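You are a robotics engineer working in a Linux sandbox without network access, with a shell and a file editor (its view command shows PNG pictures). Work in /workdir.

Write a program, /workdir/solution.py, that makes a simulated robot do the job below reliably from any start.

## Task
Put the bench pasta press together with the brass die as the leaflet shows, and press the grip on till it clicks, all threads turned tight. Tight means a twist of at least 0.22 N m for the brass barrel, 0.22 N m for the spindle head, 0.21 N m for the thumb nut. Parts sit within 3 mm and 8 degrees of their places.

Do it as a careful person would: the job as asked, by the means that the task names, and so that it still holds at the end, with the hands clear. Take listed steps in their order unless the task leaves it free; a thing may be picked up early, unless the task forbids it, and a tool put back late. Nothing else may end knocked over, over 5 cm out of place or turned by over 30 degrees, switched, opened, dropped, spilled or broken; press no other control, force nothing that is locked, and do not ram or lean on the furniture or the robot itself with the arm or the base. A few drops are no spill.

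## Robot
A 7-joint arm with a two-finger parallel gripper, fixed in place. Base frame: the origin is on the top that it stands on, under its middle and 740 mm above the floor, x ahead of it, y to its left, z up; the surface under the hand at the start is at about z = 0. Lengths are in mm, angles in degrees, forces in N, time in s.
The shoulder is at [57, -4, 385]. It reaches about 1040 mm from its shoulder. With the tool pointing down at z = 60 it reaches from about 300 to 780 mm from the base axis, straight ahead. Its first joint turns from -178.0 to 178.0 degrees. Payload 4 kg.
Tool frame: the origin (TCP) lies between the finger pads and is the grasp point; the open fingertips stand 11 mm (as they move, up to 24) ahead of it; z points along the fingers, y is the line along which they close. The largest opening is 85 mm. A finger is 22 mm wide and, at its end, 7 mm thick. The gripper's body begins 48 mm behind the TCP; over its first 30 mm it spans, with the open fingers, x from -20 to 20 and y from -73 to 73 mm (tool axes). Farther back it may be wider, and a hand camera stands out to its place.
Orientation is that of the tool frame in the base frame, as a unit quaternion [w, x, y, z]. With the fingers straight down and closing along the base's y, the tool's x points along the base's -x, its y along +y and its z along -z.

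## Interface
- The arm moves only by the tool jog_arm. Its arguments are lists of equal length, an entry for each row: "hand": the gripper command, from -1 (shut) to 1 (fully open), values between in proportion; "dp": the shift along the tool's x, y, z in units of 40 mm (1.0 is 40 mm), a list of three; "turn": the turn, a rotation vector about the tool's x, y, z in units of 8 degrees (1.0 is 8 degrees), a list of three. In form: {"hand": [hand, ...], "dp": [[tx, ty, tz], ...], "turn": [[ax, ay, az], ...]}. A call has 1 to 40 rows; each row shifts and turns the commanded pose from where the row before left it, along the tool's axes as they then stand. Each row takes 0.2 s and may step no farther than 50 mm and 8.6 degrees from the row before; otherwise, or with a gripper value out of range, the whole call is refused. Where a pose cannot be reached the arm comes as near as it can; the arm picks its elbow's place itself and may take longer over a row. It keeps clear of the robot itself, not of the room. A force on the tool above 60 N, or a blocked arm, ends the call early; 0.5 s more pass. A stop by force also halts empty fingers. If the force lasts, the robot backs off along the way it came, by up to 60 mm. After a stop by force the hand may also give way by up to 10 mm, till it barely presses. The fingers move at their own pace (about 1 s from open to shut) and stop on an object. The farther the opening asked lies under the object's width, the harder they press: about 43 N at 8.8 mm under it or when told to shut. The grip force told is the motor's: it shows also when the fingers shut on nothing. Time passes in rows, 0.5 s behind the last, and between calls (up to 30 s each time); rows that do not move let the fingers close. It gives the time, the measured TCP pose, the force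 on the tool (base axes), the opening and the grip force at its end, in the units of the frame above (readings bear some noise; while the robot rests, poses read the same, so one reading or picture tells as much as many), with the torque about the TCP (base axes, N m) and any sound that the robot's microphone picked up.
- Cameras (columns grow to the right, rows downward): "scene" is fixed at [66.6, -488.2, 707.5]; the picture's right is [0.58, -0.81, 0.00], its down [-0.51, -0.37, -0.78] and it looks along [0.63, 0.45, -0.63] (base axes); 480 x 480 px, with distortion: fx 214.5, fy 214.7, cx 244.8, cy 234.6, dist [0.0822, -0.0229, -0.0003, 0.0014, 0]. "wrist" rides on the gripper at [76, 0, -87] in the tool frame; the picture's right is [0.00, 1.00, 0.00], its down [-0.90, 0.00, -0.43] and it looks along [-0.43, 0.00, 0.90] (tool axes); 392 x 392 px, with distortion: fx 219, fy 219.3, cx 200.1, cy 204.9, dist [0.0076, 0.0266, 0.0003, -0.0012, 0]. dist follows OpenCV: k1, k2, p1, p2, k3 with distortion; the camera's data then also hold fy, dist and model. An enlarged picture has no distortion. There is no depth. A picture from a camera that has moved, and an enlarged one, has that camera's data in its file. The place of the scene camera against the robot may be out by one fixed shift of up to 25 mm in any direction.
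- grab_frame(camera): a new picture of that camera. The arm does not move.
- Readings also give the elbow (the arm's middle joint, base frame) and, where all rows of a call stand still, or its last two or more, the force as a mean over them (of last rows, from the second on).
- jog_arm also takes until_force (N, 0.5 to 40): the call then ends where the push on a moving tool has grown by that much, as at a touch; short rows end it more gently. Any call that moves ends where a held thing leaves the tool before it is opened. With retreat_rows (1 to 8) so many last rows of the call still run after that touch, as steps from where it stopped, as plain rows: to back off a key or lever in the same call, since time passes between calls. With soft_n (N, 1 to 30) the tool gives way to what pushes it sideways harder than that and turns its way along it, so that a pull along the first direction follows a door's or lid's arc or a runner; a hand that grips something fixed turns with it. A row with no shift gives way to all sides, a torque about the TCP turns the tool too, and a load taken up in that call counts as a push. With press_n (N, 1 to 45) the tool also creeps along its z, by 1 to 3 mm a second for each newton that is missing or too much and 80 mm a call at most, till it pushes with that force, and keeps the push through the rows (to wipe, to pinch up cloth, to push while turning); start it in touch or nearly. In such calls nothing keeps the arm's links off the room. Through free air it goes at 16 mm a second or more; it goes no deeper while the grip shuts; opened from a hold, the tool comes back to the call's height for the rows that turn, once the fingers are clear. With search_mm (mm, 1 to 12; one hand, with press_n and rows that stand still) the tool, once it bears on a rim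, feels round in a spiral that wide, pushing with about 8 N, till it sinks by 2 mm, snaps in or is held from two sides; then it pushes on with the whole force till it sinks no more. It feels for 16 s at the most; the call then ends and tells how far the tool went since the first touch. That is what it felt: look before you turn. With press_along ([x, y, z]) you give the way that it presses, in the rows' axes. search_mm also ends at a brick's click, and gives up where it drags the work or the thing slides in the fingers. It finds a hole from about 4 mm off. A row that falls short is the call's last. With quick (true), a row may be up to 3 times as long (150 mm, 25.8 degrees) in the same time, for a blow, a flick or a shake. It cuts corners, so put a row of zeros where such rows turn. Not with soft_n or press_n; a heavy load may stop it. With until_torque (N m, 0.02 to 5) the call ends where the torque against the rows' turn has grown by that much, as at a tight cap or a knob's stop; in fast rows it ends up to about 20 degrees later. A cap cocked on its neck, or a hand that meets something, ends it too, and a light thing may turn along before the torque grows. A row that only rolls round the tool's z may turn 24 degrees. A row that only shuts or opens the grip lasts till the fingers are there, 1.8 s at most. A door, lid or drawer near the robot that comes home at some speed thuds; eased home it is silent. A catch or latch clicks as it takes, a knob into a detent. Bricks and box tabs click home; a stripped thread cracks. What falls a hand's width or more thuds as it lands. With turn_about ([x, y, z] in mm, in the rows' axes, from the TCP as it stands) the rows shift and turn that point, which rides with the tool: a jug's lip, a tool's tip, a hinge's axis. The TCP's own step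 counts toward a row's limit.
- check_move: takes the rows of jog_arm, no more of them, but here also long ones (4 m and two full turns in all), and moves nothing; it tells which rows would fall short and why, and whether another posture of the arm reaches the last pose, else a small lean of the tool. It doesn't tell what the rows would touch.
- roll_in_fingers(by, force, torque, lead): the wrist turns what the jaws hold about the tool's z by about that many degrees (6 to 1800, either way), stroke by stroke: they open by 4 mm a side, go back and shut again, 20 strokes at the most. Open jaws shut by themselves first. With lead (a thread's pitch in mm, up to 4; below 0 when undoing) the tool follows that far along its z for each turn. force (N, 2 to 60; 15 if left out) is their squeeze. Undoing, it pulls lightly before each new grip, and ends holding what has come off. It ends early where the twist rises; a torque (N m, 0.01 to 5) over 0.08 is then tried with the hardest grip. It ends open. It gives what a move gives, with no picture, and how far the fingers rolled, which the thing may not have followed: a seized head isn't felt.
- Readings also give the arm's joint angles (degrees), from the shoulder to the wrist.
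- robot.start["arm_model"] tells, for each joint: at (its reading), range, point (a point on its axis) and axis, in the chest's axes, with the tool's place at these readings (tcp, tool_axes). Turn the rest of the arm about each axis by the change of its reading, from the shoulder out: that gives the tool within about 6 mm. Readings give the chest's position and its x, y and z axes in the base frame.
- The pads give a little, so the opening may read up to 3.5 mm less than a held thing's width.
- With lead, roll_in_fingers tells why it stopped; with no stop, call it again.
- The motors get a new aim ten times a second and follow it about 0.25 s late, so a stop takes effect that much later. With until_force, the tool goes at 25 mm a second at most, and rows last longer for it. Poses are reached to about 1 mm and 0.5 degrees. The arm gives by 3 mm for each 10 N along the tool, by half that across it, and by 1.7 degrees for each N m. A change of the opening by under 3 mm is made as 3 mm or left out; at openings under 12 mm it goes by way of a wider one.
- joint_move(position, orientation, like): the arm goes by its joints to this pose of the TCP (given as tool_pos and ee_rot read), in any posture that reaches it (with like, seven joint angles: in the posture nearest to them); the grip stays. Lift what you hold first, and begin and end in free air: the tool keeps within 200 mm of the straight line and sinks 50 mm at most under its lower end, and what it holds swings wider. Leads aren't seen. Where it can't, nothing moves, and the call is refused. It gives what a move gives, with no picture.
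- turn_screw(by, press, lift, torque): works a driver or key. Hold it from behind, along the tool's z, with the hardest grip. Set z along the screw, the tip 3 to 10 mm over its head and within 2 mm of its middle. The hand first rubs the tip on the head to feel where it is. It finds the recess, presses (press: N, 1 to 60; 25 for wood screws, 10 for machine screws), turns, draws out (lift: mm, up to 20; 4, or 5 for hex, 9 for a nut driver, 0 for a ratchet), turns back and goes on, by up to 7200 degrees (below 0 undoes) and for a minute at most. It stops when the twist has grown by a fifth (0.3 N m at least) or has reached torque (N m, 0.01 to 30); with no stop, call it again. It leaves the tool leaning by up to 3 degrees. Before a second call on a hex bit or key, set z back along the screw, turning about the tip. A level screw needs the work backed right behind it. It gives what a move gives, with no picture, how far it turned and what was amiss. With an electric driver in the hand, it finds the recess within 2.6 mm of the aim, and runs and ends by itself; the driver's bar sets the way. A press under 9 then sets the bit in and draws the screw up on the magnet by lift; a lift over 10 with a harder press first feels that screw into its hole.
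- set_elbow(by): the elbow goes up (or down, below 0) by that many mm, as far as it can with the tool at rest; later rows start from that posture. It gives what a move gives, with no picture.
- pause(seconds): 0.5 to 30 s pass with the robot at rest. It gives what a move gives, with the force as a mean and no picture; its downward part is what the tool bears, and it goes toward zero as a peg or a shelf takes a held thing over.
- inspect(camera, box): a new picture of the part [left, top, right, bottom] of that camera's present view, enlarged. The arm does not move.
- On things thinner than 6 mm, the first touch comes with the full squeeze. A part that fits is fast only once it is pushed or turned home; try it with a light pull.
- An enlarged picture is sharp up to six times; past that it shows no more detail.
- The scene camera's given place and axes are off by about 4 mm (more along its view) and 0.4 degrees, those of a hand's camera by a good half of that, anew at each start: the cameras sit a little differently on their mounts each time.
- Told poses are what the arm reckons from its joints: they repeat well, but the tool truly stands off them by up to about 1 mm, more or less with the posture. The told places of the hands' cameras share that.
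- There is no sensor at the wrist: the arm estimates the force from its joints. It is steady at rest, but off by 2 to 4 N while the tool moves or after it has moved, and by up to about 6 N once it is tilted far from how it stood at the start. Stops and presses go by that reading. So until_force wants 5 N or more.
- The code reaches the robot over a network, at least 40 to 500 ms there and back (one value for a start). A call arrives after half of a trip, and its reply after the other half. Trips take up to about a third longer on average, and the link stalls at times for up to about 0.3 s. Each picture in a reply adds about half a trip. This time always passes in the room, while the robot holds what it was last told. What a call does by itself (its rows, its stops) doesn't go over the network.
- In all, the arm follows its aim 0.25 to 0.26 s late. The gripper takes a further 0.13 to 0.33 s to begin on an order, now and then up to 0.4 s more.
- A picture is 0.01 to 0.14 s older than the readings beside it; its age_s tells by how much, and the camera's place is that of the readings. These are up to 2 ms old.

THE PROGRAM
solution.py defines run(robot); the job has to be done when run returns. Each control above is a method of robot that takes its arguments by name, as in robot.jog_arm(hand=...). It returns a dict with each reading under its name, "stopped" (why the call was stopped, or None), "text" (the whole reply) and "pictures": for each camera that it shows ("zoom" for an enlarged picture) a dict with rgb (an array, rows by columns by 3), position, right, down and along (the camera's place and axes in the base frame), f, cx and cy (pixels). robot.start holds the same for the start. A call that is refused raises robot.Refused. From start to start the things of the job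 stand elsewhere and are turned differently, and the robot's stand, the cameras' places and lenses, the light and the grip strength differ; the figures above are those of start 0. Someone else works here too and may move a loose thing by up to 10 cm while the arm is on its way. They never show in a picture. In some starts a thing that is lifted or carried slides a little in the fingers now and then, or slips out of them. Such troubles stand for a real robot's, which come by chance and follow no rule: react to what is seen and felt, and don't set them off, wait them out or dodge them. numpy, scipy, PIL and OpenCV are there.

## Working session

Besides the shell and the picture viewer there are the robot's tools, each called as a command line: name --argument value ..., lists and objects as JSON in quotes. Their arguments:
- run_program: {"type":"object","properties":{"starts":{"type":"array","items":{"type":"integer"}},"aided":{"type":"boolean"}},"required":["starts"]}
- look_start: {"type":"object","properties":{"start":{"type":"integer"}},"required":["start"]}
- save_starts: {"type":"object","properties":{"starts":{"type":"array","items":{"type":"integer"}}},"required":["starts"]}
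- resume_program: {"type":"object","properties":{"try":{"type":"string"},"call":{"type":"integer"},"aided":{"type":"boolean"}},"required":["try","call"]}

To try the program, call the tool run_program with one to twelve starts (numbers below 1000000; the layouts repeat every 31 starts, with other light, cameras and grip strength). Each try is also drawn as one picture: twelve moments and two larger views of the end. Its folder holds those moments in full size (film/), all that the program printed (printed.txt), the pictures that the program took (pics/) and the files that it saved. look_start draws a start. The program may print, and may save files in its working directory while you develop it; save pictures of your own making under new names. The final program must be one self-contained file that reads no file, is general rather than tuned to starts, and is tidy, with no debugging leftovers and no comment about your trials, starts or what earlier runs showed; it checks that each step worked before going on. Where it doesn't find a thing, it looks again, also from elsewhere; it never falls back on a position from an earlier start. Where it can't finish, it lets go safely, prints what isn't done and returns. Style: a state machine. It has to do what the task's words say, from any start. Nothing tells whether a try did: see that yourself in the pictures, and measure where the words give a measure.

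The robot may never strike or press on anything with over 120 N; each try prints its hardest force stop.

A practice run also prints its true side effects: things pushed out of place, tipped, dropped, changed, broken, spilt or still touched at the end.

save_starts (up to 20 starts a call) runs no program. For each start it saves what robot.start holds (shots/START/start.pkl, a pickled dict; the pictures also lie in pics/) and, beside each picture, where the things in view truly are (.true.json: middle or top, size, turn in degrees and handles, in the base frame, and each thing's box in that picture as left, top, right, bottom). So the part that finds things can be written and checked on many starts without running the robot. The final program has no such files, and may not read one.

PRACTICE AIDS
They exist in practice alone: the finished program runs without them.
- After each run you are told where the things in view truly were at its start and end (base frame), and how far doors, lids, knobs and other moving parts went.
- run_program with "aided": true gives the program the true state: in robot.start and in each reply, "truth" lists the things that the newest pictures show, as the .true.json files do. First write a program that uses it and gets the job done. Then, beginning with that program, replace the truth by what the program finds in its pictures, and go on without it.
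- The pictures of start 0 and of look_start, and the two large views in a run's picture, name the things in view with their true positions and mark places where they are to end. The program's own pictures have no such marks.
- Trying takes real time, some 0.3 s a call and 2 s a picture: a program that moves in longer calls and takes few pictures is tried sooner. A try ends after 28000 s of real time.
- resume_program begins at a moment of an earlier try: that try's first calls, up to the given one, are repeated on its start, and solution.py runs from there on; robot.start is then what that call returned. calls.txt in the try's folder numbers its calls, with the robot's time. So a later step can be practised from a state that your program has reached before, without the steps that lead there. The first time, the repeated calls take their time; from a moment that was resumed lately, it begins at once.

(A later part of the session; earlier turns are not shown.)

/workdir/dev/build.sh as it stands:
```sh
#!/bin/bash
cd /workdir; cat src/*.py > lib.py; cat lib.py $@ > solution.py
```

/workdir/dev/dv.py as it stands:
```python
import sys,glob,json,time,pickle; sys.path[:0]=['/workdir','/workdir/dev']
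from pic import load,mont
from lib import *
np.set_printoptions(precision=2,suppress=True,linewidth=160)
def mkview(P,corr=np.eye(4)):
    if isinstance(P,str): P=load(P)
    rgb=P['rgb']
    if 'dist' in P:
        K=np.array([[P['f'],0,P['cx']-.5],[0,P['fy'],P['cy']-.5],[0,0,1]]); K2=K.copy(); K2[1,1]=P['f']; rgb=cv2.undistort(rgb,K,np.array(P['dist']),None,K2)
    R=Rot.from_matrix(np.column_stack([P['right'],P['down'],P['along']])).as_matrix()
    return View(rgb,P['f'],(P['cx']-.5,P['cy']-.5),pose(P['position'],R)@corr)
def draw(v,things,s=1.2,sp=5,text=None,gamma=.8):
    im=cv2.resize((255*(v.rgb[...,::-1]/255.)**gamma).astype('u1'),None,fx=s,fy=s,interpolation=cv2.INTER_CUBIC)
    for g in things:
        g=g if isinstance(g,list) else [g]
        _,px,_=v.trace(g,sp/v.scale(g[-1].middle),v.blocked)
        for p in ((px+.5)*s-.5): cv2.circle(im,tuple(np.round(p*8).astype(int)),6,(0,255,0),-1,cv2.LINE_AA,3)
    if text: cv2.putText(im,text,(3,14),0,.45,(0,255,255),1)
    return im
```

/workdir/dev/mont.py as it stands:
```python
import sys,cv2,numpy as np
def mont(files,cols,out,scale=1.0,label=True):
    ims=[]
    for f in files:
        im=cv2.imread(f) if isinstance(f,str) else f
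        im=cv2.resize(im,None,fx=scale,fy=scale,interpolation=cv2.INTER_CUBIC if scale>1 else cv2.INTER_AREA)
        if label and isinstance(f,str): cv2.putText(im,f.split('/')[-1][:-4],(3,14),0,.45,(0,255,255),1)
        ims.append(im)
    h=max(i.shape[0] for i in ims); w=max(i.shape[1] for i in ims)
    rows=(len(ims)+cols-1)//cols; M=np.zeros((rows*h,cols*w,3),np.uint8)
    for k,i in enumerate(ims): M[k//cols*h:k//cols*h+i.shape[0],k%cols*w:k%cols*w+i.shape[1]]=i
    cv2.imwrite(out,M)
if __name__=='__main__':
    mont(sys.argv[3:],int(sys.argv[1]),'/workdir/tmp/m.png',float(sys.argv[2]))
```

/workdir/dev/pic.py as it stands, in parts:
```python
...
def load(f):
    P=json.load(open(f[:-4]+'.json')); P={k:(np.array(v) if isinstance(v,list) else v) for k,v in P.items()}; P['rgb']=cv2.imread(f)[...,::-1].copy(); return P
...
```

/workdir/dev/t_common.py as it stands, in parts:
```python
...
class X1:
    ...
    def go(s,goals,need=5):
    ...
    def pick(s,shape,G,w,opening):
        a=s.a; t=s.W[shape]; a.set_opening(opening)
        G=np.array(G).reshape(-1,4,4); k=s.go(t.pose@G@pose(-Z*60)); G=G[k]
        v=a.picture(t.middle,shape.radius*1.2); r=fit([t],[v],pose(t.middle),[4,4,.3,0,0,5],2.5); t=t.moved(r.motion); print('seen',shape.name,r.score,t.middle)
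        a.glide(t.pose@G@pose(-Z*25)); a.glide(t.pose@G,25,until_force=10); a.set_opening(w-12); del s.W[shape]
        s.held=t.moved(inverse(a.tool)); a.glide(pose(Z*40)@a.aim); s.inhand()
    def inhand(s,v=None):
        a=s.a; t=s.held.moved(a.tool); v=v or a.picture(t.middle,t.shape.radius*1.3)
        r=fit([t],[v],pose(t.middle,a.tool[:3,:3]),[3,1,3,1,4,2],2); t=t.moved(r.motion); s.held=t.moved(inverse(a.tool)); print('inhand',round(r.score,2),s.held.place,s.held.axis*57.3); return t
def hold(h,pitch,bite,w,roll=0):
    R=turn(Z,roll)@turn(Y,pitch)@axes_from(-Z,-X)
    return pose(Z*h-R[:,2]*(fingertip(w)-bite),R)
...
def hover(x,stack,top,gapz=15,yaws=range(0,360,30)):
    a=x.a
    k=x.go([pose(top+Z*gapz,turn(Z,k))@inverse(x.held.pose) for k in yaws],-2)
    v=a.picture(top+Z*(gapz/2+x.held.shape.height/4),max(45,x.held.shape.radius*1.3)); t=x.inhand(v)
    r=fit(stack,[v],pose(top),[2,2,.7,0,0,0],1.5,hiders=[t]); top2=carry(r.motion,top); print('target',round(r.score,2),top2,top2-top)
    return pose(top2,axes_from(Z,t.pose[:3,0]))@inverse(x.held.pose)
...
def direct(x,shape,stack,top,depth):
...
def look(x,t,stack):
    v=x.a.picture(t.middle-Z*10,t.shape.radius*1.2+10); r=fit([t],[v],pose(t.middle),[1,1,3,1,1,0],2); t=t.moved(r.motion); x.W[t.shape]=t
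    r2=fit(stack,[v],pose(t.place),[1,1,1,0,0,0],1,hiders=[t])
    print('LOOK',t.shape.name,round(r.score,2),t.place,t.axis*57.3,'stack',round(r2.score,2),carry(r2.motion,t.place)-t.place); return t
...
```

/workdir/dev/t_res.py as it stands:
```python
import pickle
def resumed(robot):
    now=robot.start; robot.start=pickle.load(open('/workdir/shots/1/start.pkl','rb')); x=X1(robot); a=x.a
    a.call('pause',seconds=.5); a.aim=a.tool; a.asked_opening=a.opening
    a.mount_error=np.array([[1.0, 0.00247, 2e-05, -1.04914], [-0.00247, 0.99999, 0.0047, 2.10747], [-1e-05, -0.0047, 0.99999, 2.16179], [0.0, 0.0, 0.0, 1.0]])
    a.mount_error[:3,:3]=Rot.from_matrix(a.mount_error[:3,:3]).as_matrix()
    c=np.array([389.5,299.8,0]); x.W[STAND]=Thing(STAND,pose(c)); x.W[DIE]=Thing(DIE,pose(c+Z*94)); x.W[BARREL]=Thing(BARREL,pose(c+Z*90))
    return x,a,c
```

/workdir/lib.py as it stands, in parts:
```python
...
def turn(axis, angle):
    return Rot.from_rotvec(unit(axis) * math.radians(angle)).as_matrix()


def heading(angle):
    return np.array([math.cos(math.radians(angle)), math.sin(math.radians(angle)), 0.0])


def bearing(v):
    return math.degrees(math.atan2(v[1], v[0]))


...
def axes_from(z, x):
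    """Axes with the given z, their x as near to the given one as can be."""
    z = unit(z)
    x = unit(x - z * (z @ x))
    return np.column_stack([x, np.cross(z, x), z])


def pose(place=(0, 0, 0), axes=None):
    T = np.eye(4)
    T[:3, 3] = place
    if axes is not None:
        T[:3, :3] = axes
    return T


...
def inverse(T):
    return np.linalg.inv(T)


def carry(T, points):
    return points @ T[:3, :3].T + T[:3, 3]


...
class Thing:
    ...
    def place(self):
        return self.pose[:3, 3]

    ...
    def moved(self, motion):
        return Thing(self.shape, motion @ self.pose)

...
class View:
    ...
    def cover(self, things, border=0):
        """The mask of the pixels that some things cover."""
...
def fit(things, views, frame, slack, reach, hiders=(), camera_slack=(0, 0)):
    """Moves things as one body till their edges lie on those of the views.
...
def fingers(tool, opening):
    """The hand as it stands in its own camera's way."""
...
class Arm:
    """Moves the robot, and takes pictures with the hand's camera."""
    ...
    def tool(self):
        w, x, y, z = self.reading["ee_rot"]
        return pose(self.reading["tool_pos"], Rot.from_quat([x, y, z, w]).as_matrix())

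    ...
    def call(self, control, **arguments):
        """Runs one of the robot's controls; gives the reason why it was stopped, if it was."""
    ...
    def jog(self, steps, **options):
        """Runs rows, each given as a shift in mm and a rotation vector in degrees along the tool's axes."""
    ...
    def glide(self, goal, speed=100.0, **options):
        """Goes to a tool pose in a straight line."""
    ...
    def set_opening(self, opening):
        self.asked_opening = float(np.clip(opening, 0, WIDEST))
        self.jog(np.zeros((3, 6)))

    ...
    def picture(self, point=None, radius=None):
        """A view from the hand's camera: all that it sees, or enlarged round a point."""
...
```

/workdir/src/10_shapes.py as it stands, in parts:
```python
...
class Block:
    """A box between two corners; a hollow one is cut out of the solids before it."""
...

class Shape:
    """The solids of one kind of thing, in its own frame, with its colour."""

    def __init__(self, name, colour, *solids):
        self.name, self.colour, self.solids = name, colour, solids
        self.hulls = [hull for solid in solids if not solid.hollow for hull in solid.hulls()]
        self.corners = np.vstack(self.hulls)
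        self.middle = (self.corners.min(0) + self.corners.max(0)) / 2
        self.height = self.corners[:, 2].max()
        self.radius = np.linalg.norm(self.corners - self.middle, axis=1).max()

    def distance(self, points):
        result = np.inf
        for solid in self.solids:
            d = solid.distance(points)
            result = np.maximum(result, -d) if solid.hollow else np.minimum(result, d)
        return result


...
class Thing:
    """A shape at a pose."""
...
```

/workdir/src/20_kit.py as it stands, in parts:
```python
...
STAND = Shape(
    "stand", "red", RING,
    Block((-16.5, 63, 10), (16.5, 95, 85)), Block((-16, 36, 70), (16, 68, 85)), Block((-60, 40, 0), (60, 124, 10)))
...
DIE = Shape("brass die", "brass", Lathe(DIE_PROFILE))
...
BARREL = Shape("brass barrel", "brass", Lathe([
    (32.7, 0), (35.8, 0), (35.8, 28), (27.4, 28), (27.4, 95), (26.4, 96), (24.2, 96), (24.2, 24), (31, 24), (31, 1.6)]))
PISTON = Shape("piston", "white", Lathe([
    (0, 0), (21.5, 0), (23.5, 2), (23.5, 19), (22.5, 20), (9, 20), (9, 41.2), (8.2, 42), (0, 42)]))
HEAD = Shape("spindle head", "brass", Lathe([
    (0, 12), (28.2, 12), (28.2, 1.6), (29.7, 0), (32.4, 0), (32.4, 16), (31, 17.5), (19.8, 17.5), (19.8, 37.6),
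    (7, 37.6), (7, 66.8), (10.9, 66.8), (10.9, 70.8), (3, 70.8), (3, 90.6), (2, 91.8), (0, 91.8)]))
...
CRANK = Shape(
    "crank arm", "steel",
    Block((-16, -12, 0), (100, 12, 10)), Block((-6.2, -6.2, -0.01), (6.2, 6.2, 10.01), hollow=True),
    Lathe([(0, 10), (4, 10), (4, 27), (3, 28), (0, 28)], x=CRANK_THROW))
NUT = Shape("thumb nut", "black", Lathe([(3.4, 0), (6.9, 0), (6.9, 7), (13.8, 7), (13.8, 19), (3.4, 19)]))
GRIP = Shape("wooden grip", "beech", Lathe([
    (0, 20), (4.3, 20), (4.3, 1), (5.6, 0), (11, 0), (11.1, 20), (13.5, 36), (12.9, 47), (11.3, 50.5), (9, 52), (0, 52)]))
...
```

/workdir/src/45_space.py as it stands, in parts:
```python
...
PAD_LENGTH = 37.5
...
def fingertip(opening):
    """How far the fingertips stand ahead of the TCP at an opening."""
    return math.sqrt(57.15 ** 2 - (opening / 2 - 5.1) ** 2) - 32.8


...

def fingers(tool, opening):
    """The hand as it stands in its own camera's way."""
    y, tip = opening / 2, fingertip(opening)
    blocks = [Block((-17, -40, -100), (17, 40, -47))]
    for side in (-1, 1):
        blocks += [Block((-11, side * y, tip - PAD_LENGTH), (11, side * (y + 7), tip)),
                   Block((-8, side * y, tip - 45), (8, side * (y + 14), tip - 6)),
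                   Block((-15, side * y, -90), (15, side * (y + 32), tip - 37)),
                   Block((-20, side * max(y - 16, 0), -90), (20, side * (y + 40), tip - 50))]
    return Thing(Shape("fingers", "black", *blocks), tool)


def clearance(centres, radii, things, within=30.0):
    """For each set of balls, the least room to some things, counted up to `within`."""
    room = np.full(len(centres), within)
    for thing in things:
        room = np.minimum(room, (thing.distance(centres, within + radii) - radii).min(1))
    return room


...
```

View /workdir/tmp/m.png

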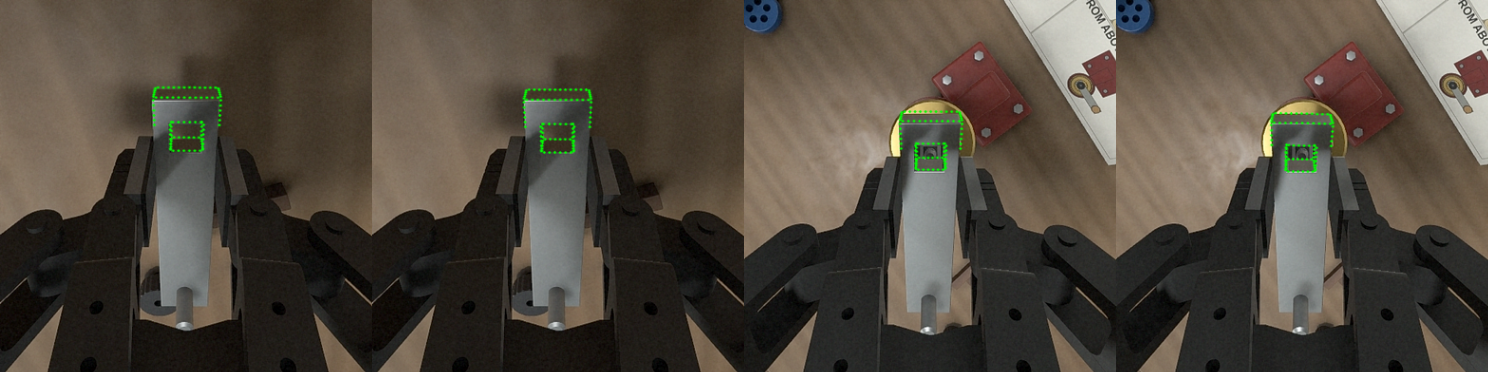

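```bash
cd /workdir; mkdir -p data/hand; cp runs/019_start1/pics/{088,110,120,130}_zoom.* runs/021_start1/pics/{165,170,182}_zoom.* data/hand/; cp runs/020_start1/pics/136_zoom.* data/hand; cat > tmp/fm.py <<'E'
import sys; sys.path.insert(0,'/workdir/dev')
from dv import *
corr=np.array([[1.0, 0.00247, 2e-05, -1.04914], [-0.00247, 0.99999, 0.0047, 2.10747], [-1e-05, -0.0047, 0.99999, 2.16179], [0.0, 0.0, 0.0, 1.0]])
s=pickle.load(open('/workdir/shots/1/start.pkl','rb'))
class R: start=s
a=Arm(R); ims=[]
for f,w in (('170',24),('110',39.6),('136',60.5),('182',46.8)):
    v=mkview(f'/workdir/data/hand/{f}_zoom.png',corr); tool=v.camera@inverse(a.told_mount@corr)
    im=draw(v,[],1.6,gamma=.5); m=cv2.resize(v.cover([fingers(tool,w)]),im.shape[1::-1],interpolation=cv2.INTER_NEAREST)
    cv2.drawContours(im,cv2.findContours(m,cv2.RETR_LIST,1)[0],-1,(0,255,0),1); ims.append(im[150:])
mont(ims,2,'/workdir/tmp/m.png',1)
E
python tmp/fm.py
```

```text
(no output)
```

View /workdir/tmp/m.png

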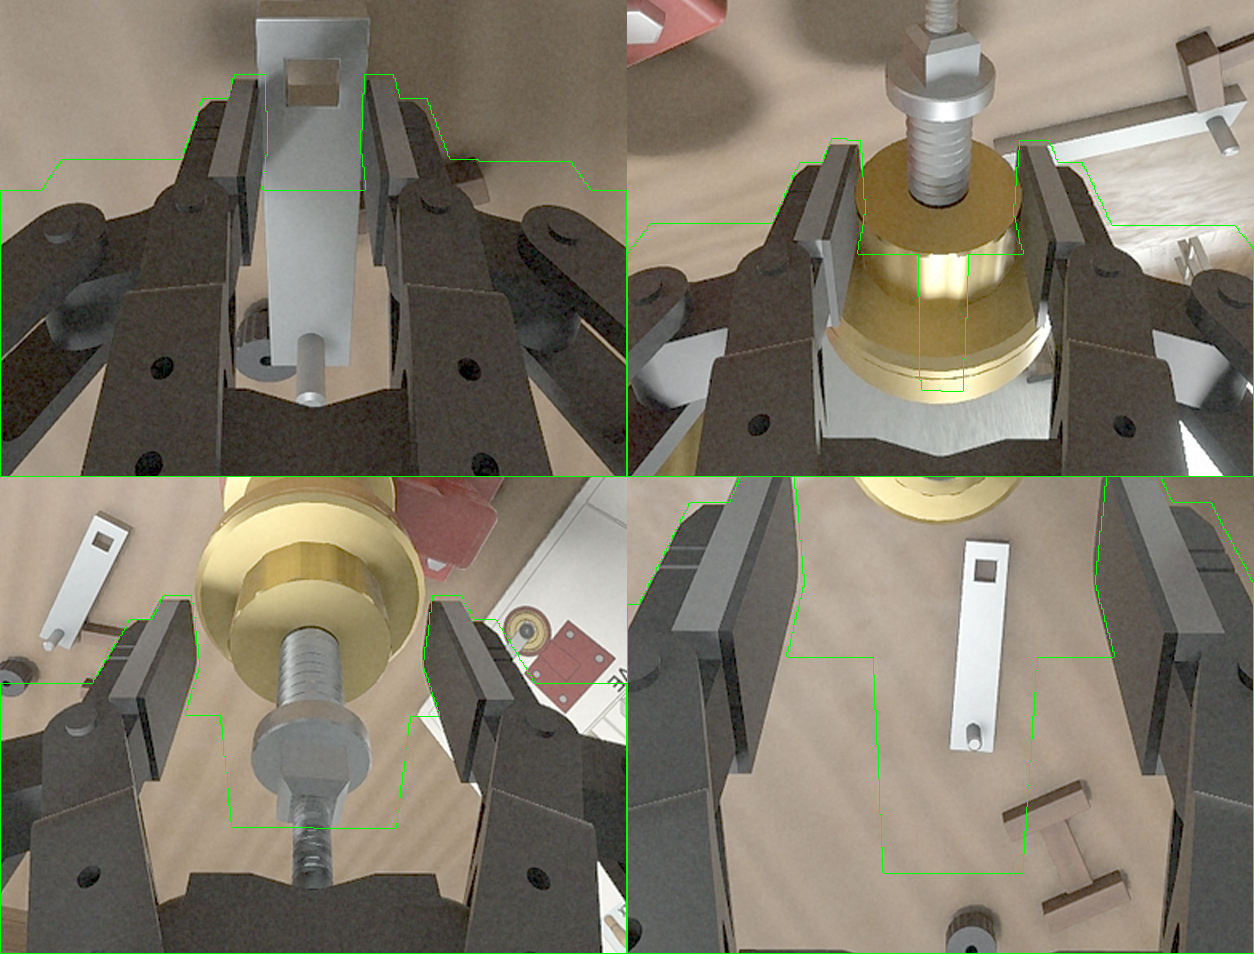

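```bash
cd /workdir; python - <<'E'
s=open('src/45_space.py').read()
i=s.index("def fingers(tool, opening):"); j=s.index("def clearance(")
s=s[:i]+'''def fingers(tool, opening):
    """The hand as it stands in its own camera's way."""
    y, tip = opening / 2, fingertip(opening)
    knuckle, elbow = np.array([y + 7.6, tip - 47.2]), np.array([57 + opening / 14, -64 - opening / 3.5])
    solids = [Block((-20, -40, -100), (20, 40, -68))]
    for side in (-1, 1):
        solids += [Block((-11, side * y, tip - PAD_LENGTH), (11, side * (y + 7), tip)),
                   Block((-8, side * (y + 2), tip - 45), (8, side * (y + 14), tip - 6)),
                   Link(knuckle * [side, 1], (side * 12.7, -80), 19.5, 6.5),
                   Link(knuckle * [side, 1], (knuckle + [18, -2]) * [side, 1], 15, 8),
                   Link((knuckle + [18, -2]) * [side, 1], elbow * [side, 1], 15, 8)]
    return Thing(Shape("fingers", "black", *solids), tool)


'''+s[j:]
open('src/45_space.py','w').write(s)
s=open('src/10_shapes.py').read()
s=s.replace('''class Shape:''','''class Link:
    """A bar with round ends between two (y, z) pivots; it serves for masks alone."""

    hollow = False

    def __init__(self, first, second, half_width, radius):
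        ring = np.array([heading(a)[:2] * radius for a in range(0, 360, 30)])
        self.points = np.array([(x, *p) for x in (-half_width, half_width) for end in (first, second) for p in ring + end])

    def hulls(self):
        return [self.points]


class Shape:''')
open('src/10_shapes.py','w').write(s)
E
dev/build.sh; python tmp/fm.py
```

```text
(no output)
```

View /workdir/tmp/m.png

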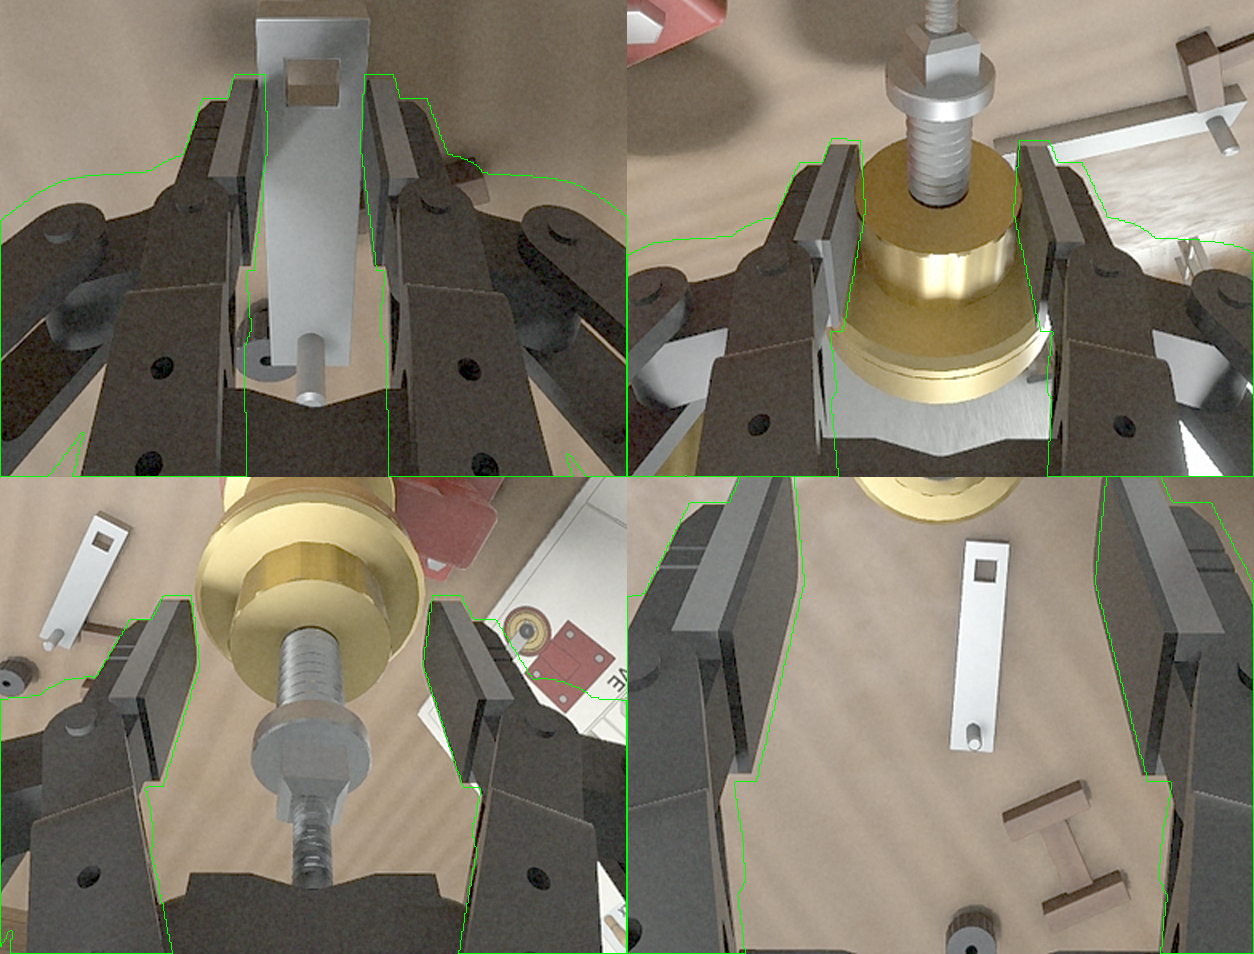

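```bash
cd /workdir; sed -i 's/solids = \[Block((-20, -40, -100), (20, 40, -68))\]/solids = [Block((-20, -32, -100), (20, 32, -50))]/' src/45_space.py; dev/build.sh; python tmp/ck.py | cut -c1-80 | head -10
cat > dev/t_m4.py <<'E'
def run(robot):
    x,a,c=resumed(robot); del x.W[PISTON],x.W[CRANK]; st=[x.W[k] for k in (STAND,DIE,BARREL)]; t=x.W[HEAD]=Thing(HEAD,pose([389.2,299.9,174])); yaw=-36.3
    a.asked_opening=12; x.held=Thing(CRANK,inverse(pose(X*14)@hold(5,0,3,24))); x.inhand()
    top=t.place+Z*91.8
    x.go([pose(top+Z*8,turn(Z,yaw))@inverse(x.held.pose)],-2); k=x.inhand(); a.picture(top,30)
    g=pose(top,turn(Z,yaw))@inverse(x.held.pose)
    a.glide(pose(-Z*5)@g,20,until_force=8); a.glide(pose(-Z*25)@g,10,until_force=8); print('AT',x.held.moved(a.tool).place-t.place)
    a.jog(np.zeros((4,6)),press_n=8); print('AT',x.held.moved(a.tool).place-t.place); k=x.inhand()
    if k.place[2]-t.place[2]>73: return
    a.set_opening(46); x.held=None; a.glide(pose(Z*70)@a.aim)
    v=a.picture(k.middle,70); r=fit([k],[v],k.pose,[1,1,2,3,3,3],2); k=x.W[CRANK]=k.moved(r.motion); print('crank',r.score,k.place-t.place,k.axis*57.3,bearing(k.pose[:3,0]),yaw)
    x.pick(NUT,[hold(15,0,6,27.6,r) for r in range(0,360,30)],27.6,48)
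    g=hover(x,[t,k],top,10); a.glide(pose(Z*3)@g); a.glide(pose(-Z*14)@g,10,until_force=6); print('AT',x.held.moved(a.tool).place-t.place); x.inhand()
    a.call('roll_in_fingers',by=1800,force=20,torque=.35,lead=1.5); a.aim=a.tool; x.held=None; look(x,Thing(NUT,pose(t.place+Z*83)),[k])
E
dev/build.sh dev/t_common.py dev/t_res.py dev/t_m4.py; python -c "import solution"
```

```text
170 -20 0.83 [12.98 -0.39 26.1 ] [  0.56  -0.51 -57.29] world [-0.58 -0.23 57.3 
170 -10 0.83 [13.01 -0.39 26.05] [  0.52  -0.48 -57.3 ] world [-0.53 -0.21 57.3 
170 0 0.83 [13.05 -0.4  25.99] [  0.46  -0.46 -57.3 ] world [-0.48 -0.2  57.3 ]
170 10 0.83 [13.1  -0.4  25.91] [  0.41  -0.46 -57.3 ] world [-0.42 -0.21 57.3 ]
170 20 0.32 [13.76 -0.29 20.47] [-15.98   0.67 -55.02] world [15.84 -2.54 55.01]
174 -20 0.85 [12.99 -0.45 26.08] [  0.51  -0.4  -57.3 ] world [ 17.63 -12.07  53
174 -10 0.85 [13.03 -0.46 26.01] [  0.45  -0.38 -57.3 ] world [ 17.68 -12.09  53
174 0 0.85 [13.07 -0.46 25.95] [  0.39  -0.4  -57.3 ] world [ 17.71 -12.14  53.1
174 10 0.85 [13.11 -0.44 25.87] [  0.33  -0.48 -57.3 ] world [ 17.7  -12.23  53.
174 20 0.36 [15.17 -1.38 16.31] [-18.49  -0.06 -54.24] world [ 30.7  -21.97  43.
```

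resume_program --try "021_start1" --call 141

```text
start 1: the program ran to its end; ended at 406 s after 11 calls; force stops 0; side effects: bp crank is still touched; picture: runs/022_start1/film.png
truly, at the start (base frame, mm): brass die middle [282.0, 270.0, 9.0], turned -134.0 degrees; piston middle [148.0, 403.0, 21.0], turned -80.0 degrees; crank arm middle [541.0, 183.0, 14.0], turned -12.0 degrees; brass barrel middle [354.0, 92.0, 33.0], turned -157.0 degrees; spindle head middle [495.0, 321.0, 19.0], turned 27.0 degrees; thumb nut middle [641.0, 144.0, 10.0], turned -93.0 degrees; wooden grip middle [750.0, 199.0, 13.0], turned 145.0 degrees; leaflet middle [370.0, 574.0, 133.0], turned -4.0 degrees; blue die middle [120.0, 210.0, 9.0], turned 0.0 degrees
truly, at the end (base frame, mm): crank arm middle [424.0, 276.0, 266.0], turned -36.0 degrees; brass barrel middle [390.0, 300.0, 138.0], turned -47.0 degrees; spindle head middle [390.0, 300.0, 220.0], turned -37.0 degrees; thumb nut middle [641.0, 144.0, 10.0], turned -93.0 degrees; wooden grip middle [750.0, 199.0, 13.0], turned 145.0 degrees; leaflet middle [370.0, 574.0, 133.0], turned -4.0 degrees; crank rest middle [608.0, 217.0, 6.0], turned 8.0 degrees; blue die middle [120.0, 210.0, 9.0], turned 0.0 degrees
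inhand 0.87 [13.25 -0.52 26.18] [  0.38  -0.43 -57.3 ]
inhand 0.92 [12.47 -0.9  25.78] [ -3.7   -0.12 -57.18]
AT [ 0.71 -0.07 76.94]
AT [ 0.64 -0.07 76.85]
inhand 0.92 [12.48 -0.44 26.21] [ -3.75  -0.03 -57.18]
```

```bash
cd /workdir; d=runs/022_start1; python dev/mont.py 3 1.1 $(ls $d/pics/*zoom.png | tail -3); cut -c1-200 $d/log.txt | tail -8;  tail -n 9 $d/calls.txt | tr '\n' ';'
```

```text
>> pause {'seconds': 0.5} 0 394.9 [513.2, 188.5, 65.4] [-0.4, 0.5, -2.2] [-0.12, -0.04, -0.06] 24.0 35.8 [8, 55, -23, 97, 33, 35, 118] {'mean force': [-0.48, 0.45, -2.22]} []
>> joint_move {} 0 396.8 [512.7, 189.4, 175.6] [1.3, -1.6, -3.8] [0.2, 0.18, -0.04] 24.0 35.7 [4, 44, -30, 94, 28, 49, 122] {} []
>> joint_move {} 0 399.4 [399.9, 292.4, 350.0] [0.1, 0.3, -2.3] [0.05, 0.14, 0.02] 24.0 36.0 [40, 22, 0, 90, -1, 69, 104] {} []
>> joint_move {} 0 400.6 [400.0, 292.8, 299.1] [-1.0, -2.1, -3.0] [0.38, 0.1, -0.05] 24.0 35.7 [40, 25, 0, 95, 0, 60, 104] {} []
>> jog_arm {'until_force': 8} 4 402.2 [398.5, 294.6, 287.5] [0.6, 0.6, -2.0] [0.03, 0.17, 0.01] 24.0 35.8 [44, 25, 1, 97, 4, 57, 98] {} []
>> jog_arm {'until_force': 8} 11 404.6 [399.1, 294.3, 277.5] [0.1, -0.2, -0.5] [0.08, 0.05, -0.12] 24.0 35.8 [44, 26, 1, 98, 4, 56, 98] {'stopped': "stopped in row 9: the force on the tool changed by 
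>> jog_arm {'press_n': 8} 4 406.0 [399.0, 294.2, 277.4] [0.1, -2.3, 7.6] [0.04, 0.12, -0.13] 24.0 35.9 [44, 26, 1, 98, 4, 55, 98] {'mean force': [-0.19, -1.68, 5.11]} []
144 396.8 s joint_move;145 399.4 s joint_move;146 400.6 s joint_move;147 400.6 s inspect;148 400.8 s inspect;149 402.2 s jog_arm;150 404.6 s jog_arm;151 406.0 s jog_arm;152 406.1 s inspect;
```

View /workdir/tmp/m.png

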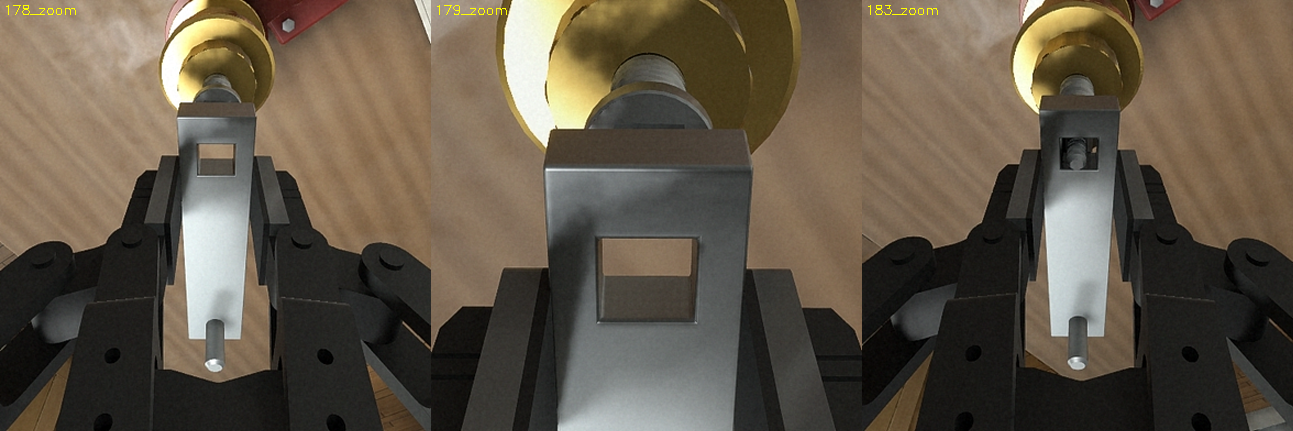

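```bash
cd /workdir; python - <<'E'
s=open('dev/t_m4.py').read()
i=s.index("    top=t.place+Z*91.8"); j=s.index("    if k.place[2]")
s=s[:i]+'''    top=t.place+Z*91.8
    a.jog(np.zeros((4,6)),press_n=12,search_mm=3); print('AT',x.held.moved(a.tool).place-t.place); k=x.inhand()
'''+s[j:]
open('dev/t_m5.py','w').write(s)
E
dev/build.sh dev/t_common.py dev/t_res.py dev/t_m5.py; python -c "import solution"
```

```text
(no output)
```

resume_program --try "022_start1" --call 151

```text
start 1: the program ran to its end; ended at 514 s after 26 calls; force stops 0; side effects: none; picture: runs/023_start1/film.png
truly, at the start (base frame, mm): brass die middle [282.0, 270.0, 9.0], turned -134.0 degrees; piston middle [148.0, 403.0, 21.0], turned -80.0 degrees; crank arm middle [541.0, 183.0, 14.0], turned -12.0 degrees; brass barrel middle [354.0, 92.0, 33.0], turned -157.0 degrees; spindle head middle [495.0, 321.0, 19.0], turned 27.0 degrees; thumb nut middle [641.0, 144.0, 10.0], turned -93.0 degrees; wooden grip middle [750.0, 199.0, 13.0], turned 145.0 degrees; leaflet middle [370.0, 574.0, 133.0], turned -4.0 degrees; blue die middle [120.0, 210.0, 9.0], turned 0.0 degrees
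truly, at the end (base frame, mm): crank arm middle [425.0, 274.0, 254.0], turned -37.0 degrees; brass barrel middle [390.0, 300.0, 138.0], turned -47.0 degrees; spindle head middle [390.0, 300.0, 220.0], turned -37.0 degrees; thumb nut middle [390.0, 300.0, 267.0], turned -25.0 degrees; wooden grip middle [750.0, 199.0, 13.0], turned 145.0 degrees; leaflet middle [370.0, 574.0, 133.0], turned -4.0 degrees; crank rest middle [608.0, 217.0, 6.0], turned 8.0 degrees; blue die middle [120.0, 210.0, 9.0], turned 0.0 degrees
inhand 0.85 [12.72 -0.9  26.29] [  0.07  -0.09 -57.3 ]
AT [ 0.75 -1.12 68.07]
inhand 0.88 [12.72 -0.6  25.18] [ -4.32   0.03 -57.14]
crank 0.9028567213417715 [ 0.58 -0.88 69.16] [ 6.39 -3.66 56.82] -36.92763613133286 -36.3
seen thumb nut 0.7399810061167913 [640.6  144.17   9.19]
inhand 0.91 [-0.93 -0.79 33.23] [ -0.71  -0.4  -57.29]
inhand 0.89 [-0.71 -0.65 33.08] [ -0.82  -0.29 -57.29]
target 0.75 [389.43 299.05 265.82] [ 0.23 -0.85  0.02]
AT [ 0.51 -0.72 85.44]
inhand 0.81 [-0.73 -0.76 33.06] [ -1.35  -0.28 -57.28]
LOOK thumb nut 0.73 [389.89 299.37 256.99] [ 1.03  0.08 57.29] stack 0.93 [0.82 0.58 0.68]
```

```bash
cd /workdir; d=runs/023_start1; python dev/mont.py 3 1.1 $(ls $d/pics/*zoom.png | tail -7 | sed 3d); grep -E 'search|roll_in|heard' $d/log.txt | cut -c1-700;  tail -n 1 $d/calls.txt | tr '\n' ';'
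```

```text
>> jog_arm {'press_n': 12, 'search_mm': 3} 4 421.0 [399.0, 292.8, 269.2] [-0.2, -0.5, -2.8] [0.22, 0.1, -0.07] 24.0 36.2 [43, 26, 0, 100, 5, 53, 96] {'stopped': 'stopped in row 4: it sank and bears again, or is held from two sides; the commanded pose is now the measured one', 'mean force': [0.05, -0.71, 6.2], 'the tool went since the first touch': [-0.7, -0.7, -1.3]} []
>> roll_in_fingers {'by': 1800, 'force': 20, 'torque': 0.35, 'lead': 1.5} 0 513.5 [389.9, 300.2, 289.8] [0.9, 1.1, -1.0] [-0.03, 0.2, -0.12] 41.5 0.0 [85, 40, 71, 98, -40, 72, -175] {'mean force': [0.9, 1.06, -0.91], 'fingers rolled': 1010.0, 'strokes': 6} []
177 513.6 s inspect;
```

View /workdir/tmp/m.png

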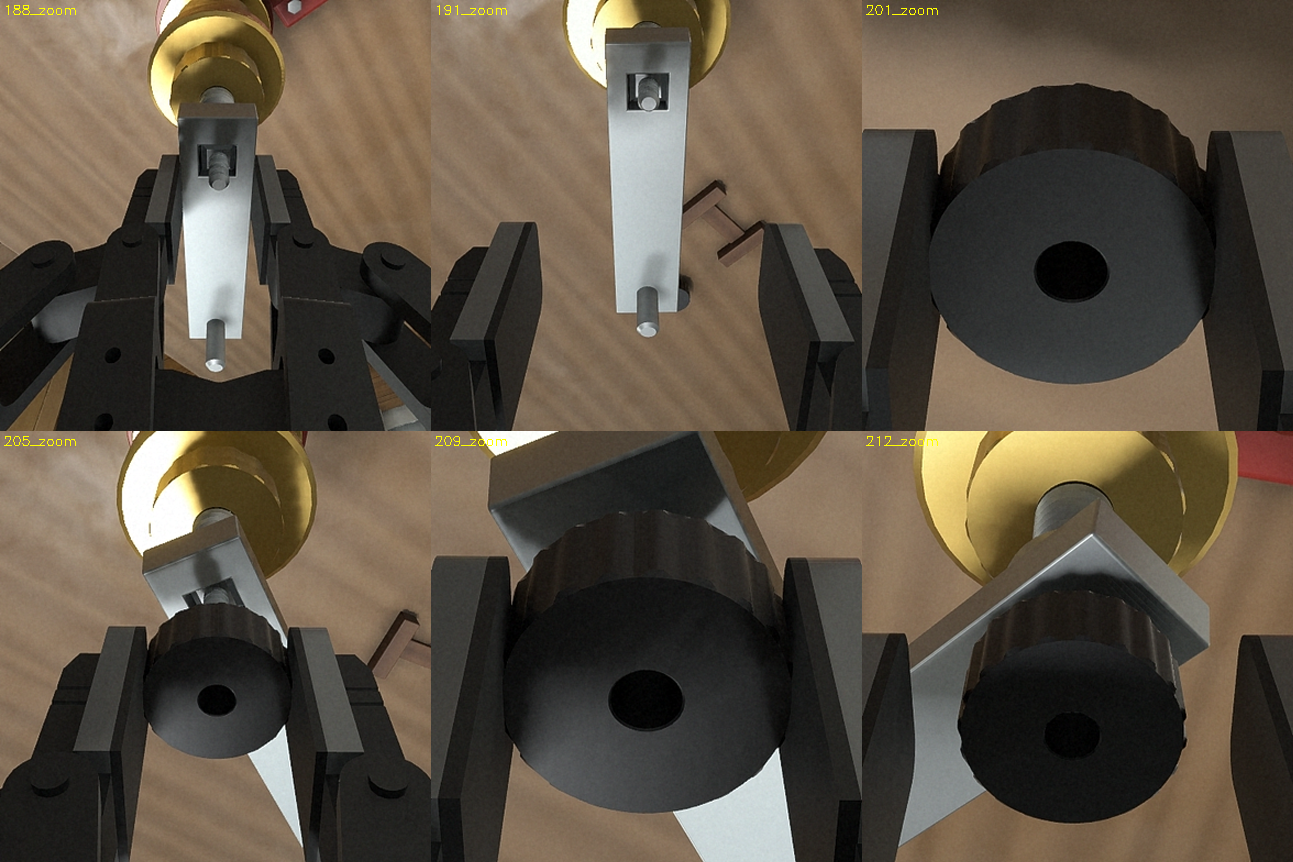

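```bash
cd /workdir
cat > dev/t_m6.py <<'E'
def run(robot):
    x,a,c=resumed(robot); del x.W[PISTON]; t=x.W[HEAD]=Thing(HEAD,pose([389.5,299.7,174])); yaw=-37
    k=x.W[CRANK]=Thing(CRANK,pose(t.place+Z*70.8,turn(Z,yaw))); n=x.W[NUT]=Thing(NUT,pose(t.place+Z*81))
    for i in range(3):
        st=a.call('roll_in_fingers',by=1800,force=20,torque=.35,lead=1); a.aim=a.tool; look(x,n,[k])
        if st: break
    a.set_opening(50); a.glide(pose(Z*70)@a.aim)
    v=a.picture(k.middle,70); r=fit([k],[v],k.pose,[1,1,2,3,3,3],2,hiders=[n]); k=x.W[CRANK]=k.moved(r.motion); print('crank',r.score,k.place-t.place,k.axis*57.3,bearing(k.pose[:3,0]))
    top=carry(k.pose,X*88+Z*28); print('pin',top)
    g=direct(x,GRIP,[k],top,20)
E
dev/build.sh dev/t_common.py dev/t_res.py dev/t_m6.py; python -c "import solution"
```

```text
(no output)
```

resume_program --try "023_start1" --call 177

```text
start 1: the program ran to its end; ended at 666 s after 26 calls; force stops 0; side effects: none; picture: runs/024_start1/film.png
truly, at the start (base frame, mm): brass die middle [282.0, 270.0, 9.0], turned -134.0 degrees; piston middle [148.0, 403.0, 21.0], turned -80.0 degrees; crank arm middle [541.0, 183.0, 14.0], turned -12.0 degrees; brass barrel middle [354.0, 92.0, 33.0], turned -157.0 degrees; spindle head middle [495.0, 321.0, 19.0], turned 27.0 degrees; thumb nut middle [641.0, 144.0, 10.0], turned -93.0 degrees; wooden grip middle [750.0, 199.0, 13.0], turned 145.0 degrees; leaflet middle [370.0, 574.0, 133.0], turned -4.0 degrees; blue die middle [120.0, 210.0, 9.0], turned 0.0 degrees
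truly, at the end (base frame, mm): crank arm middle [423.0, 275.0, 258.0], turned -38.0 degrees; brass barrel middle [390.0, 300.0, 138.0], turned -47.0 degrees; spindle head middle [390.0, 300.0, 220.0], turned -37.0 degrees; thumb nut middle [390.0, 300.0, 264.0], turned -114.0 degrees; wooden grip middle [460.0, 246.0, 282.0], turned -74.0 degrees; crank rest middle [608.0, 217.0, 6.0], turned 8.0 degrees
LOOK thumb nut 0.73 [389.67 299.67 254.59] [ 0.95  0.12 57.29] stack 0.59 [ 0.11 -0.02  0.81]
LOOK thumb nut 0.73 [389.47 299.72 254.22] [-0.93  0.22 57.29] stack 0.81 [-0.48  0.24 -1.11]
crank 0.8646513953859755 [-0.18 -0.43 67.18] [ 0.27 -0.63 57.3 ] -37.834413597863545
pin [458.95 244.99 268.26]
wooden grip 323 54 (np.float64(2.252595810152056), 26.5, np.float64(1.2855706142697587), array([18.2 ,  3.21, 43.26]), array([ 0.98,  0.  , -0.17]), 80.0, 11.59382979732429, array([ 10.05,  81.09,  -0.01,  30.39, -12.32,  66.3 , -39.07]), np.float64(48.5))
seen wooden grip 0.9924801646522523 [749.64 199.39  12.36]
inhand 0.94 [-39.26   0.    25.62] [ 56.38   0.29 -10.21]
inhand 0.97 [-39.69  -1.57  26.51] [ 55.75   1.57 -13.13]
target 0.91 [459.12 246.31 269.22] [0.17 1.32 0.96]
AT [  0.06   1.57 -14.18]
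AT [  0.31   1.78 -14.57]
inhand 0.98 [-38.97  -1.96  25.82] [ 55.86   1.63 -12.64]
AT [  0.15   1.13 -13.73] [ 0.04 -0.27 57.3 ]
LOOK wooden grip 1.0 [458.58 246.92 254.92] [ 0.5  -0.59 57.29] stack 0.71 [-0.53  2.22  2.1 ]
```

```bash
cd /workdir; d=runs/024_start1; python dev/mont.py 3 1.0 $(ls $d/pics/*zoom.png | tail -6); grep -E 'search|roll_in|heard|press_n|until_force' $d/log.txt | cut -c1-330;  tail -n 1 $d/calls.txt | tr '\n' ';'
cat > dev/t_m7.py <<'E'
def run(robot):
    x,a,c=resumed(robot); del x.W[PISTON]; t=x.W[HEAD]=Thing(HEAD,pose([389.5,299.7,174])); yaw=-37.8
    k=x.W[CRANK]=Thing(CRANK,pose(t.place+Z*70.3,turn(Z,yaw))); n=x.W[NUT]=Thing(NUT,pose(t.place+Z*80.3))
    g=x.W[GRIP]=Thing(GRIP,pose(carry(k.pose,X*88+Z*12)))
    a.set_opening(0); top=g.place+Z*52
    x.go([pose(top+Z*(fingertip(0)+15),axes_from(-Z,heading(j))) for j in range(0,360,30)]); a.picture(top,40)
    a.glide(pose(-Z*25)@a.aim,10,until_force=6); print('touch',a.tool[2,3]-fingertip(0)-52,a.reading.get('heard'))
    for n_ in (12,24,36,45):
        a.jog(np.zeros((6,6)),press_n=n_); print(n_,a.tool[2,3]-fingertip(0)-52,a.force,a.reading.get('heard'))
        if a.reading.get('heard'): break
    a.glide(pose(Z*60)@a.aim); a.picture(g.middle,40)
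E
dev/build.sh dev/t_common.py dev/t_res.py dev/t_m7.py; python -c "import solution"
```

```text
>> roll_in_fingers {'by': 1800, 'force': 20, 'torque': 0.35, 'lead': 1} 0 576.4 [390.5, 300.1, 288.7] [0.7, -0.6, -1.0] [0.08, 0.17, -0.02] 41.5 0.0 [84, 39, 69, 98, -39, 70, -176] {'mean force': [0.39, -0.6, -1.28], 'fingers rolled': 720.0, 'strokes': 5} []
>> roll_in_fingers {'by': 1800, 'force': 20, 'torque': 0.35, 'lead': 1} 0 630.8 [390.0, 300.2, 288.7] [1.4, 0.9, -1.8] [-0.18, 0.33, -0.05] 41.5 0.0 [57, 26, 22, 97, -10, 59, -47] {'stopped': 'the twist at the wrist rose to the torque asked for', 'mean force': [1.16, 1.03, -1.69], 'fingers rolled': 424.0, 'strokes': 5} []
>> jog_arm {'until_force': 10} 5 641.5 [760.8, 188.0, 31.6] [-0.2, 0.9, -1.2] [-0.1, -0.03, -0.02] 47.5 0.1 [10, 81, 0, 30, -12, 66, -40] {} []
>> jog_arm {'until_force': 8} 8 660.3 [466.5, 231.3, 298.7] [-2.8, 0.0, -1.0] [0.68, 0.13, -0.42] 26.4 35.5 [-18, 59, -24, 88, -46, 83, 141] {'stopped': "stopped in row 8: the force on the tool changed by as much as was asked; the commanded pose now lies on the row's line, as far along as the tool got"} []
>> jog_arm {'press_n': 8, 'press_along': [-0.9745081238671028, -0.027306511391210375, 0.22268424046766616]} 4 661.7 [466.8, 231.2, 298.2] [-2.7, -2.7, 9.4] [0.78, 0.22, -0.52] 26.4 35.3 [-18, 59, -24, 87, -46, 83, 141] {'mean force': [-2.68, -2.46, 8.08]} []
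203 665.9 s inspect;
```

View /workdir/tmp/m.png

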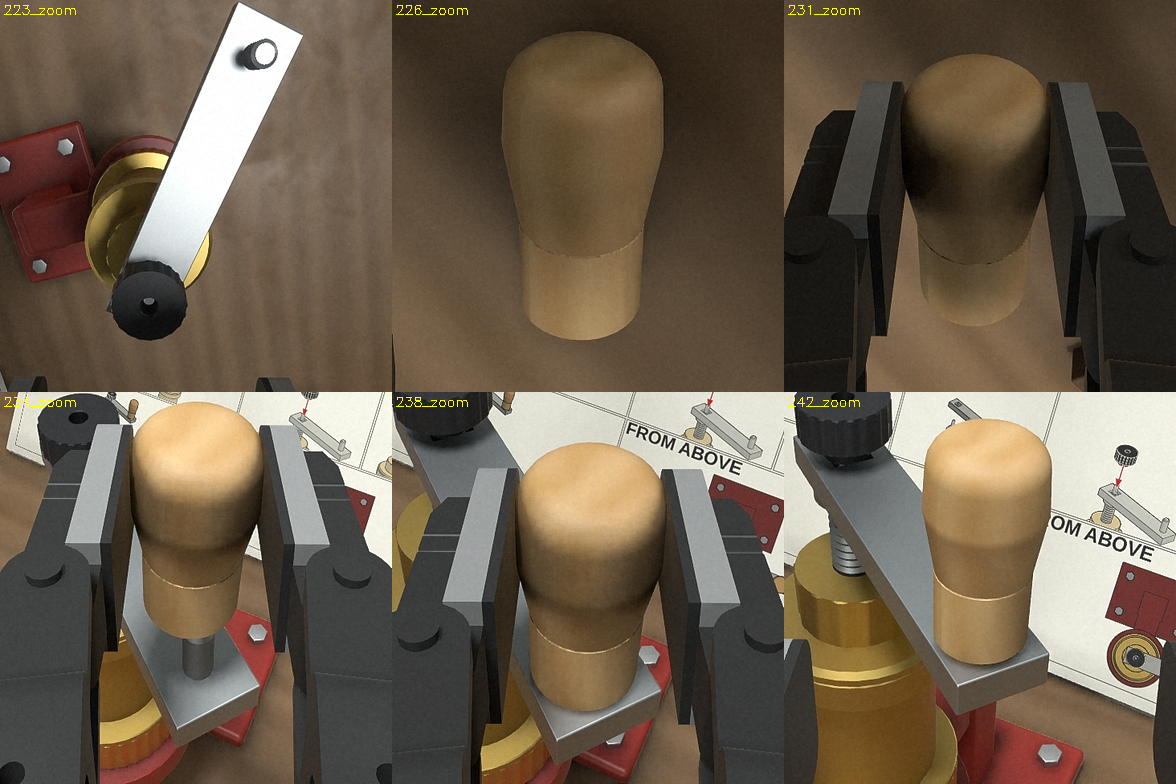

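resume_program --try "024_start1" --call 203

```text
start 1: the program ran to its end; ended at 684 s after 12 calls; force stops 0; side effects: none; picture: runs/025_start1/film.png
truly, at the start (base frame, mm): brass die middle [282.0, 270.0, 9.0], turned -134.0 degrees; piston middle [148.0, 403.0, 21.0], turned -80.0 degrees; crank arm middle [541.0, 183.0, 14.0], turned -12.0 degrees; brass barrel middle [354.0, 92.0, 33.0], turned -157.0 degrees; spindle head middle [495.0, 321.0, 19.0], turned 27.0 degrees; thumb nut middle [641.0, 144.0, 10.0], turned -93.0 degrees; wooden grip middle [750.0, 199.0, 13.0], turned 145.0 degrees; leaflet middle [370.0, 574.0, 133.0], turned -4.0 degrees; blue die middle [120.0, 210.0, 9.0], turned 0.0 degrees
truly, at the end (base frame, mm): crank arm middle [424.0, 275.0, 258.0], turned -37.0 degrees; brass barrel middle [390.0, 300.0, 138.0], turned -47.0 degrees; spindle head middle [390.0, 300.0, 220.0], turned -36.0 degrees; thumb nut middle [390.0, 300.0, 264.0], turned -113.0 degrees; wooden grip middle [460.0, 247.0, 280.0], turned -74.0 degrees; crank rest middle [608.0, 217.0, 6.0], turned 8.0 degrees; leaflet middle [370.0, 574.0, 133.0], turned -4.0 degrees
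touch 255.07801391377842 None
12 254.67801391377844 [-1.6  0.  11.4] None
24 253.57801391377842 [-5.4 -2.7 23.8] snap
```

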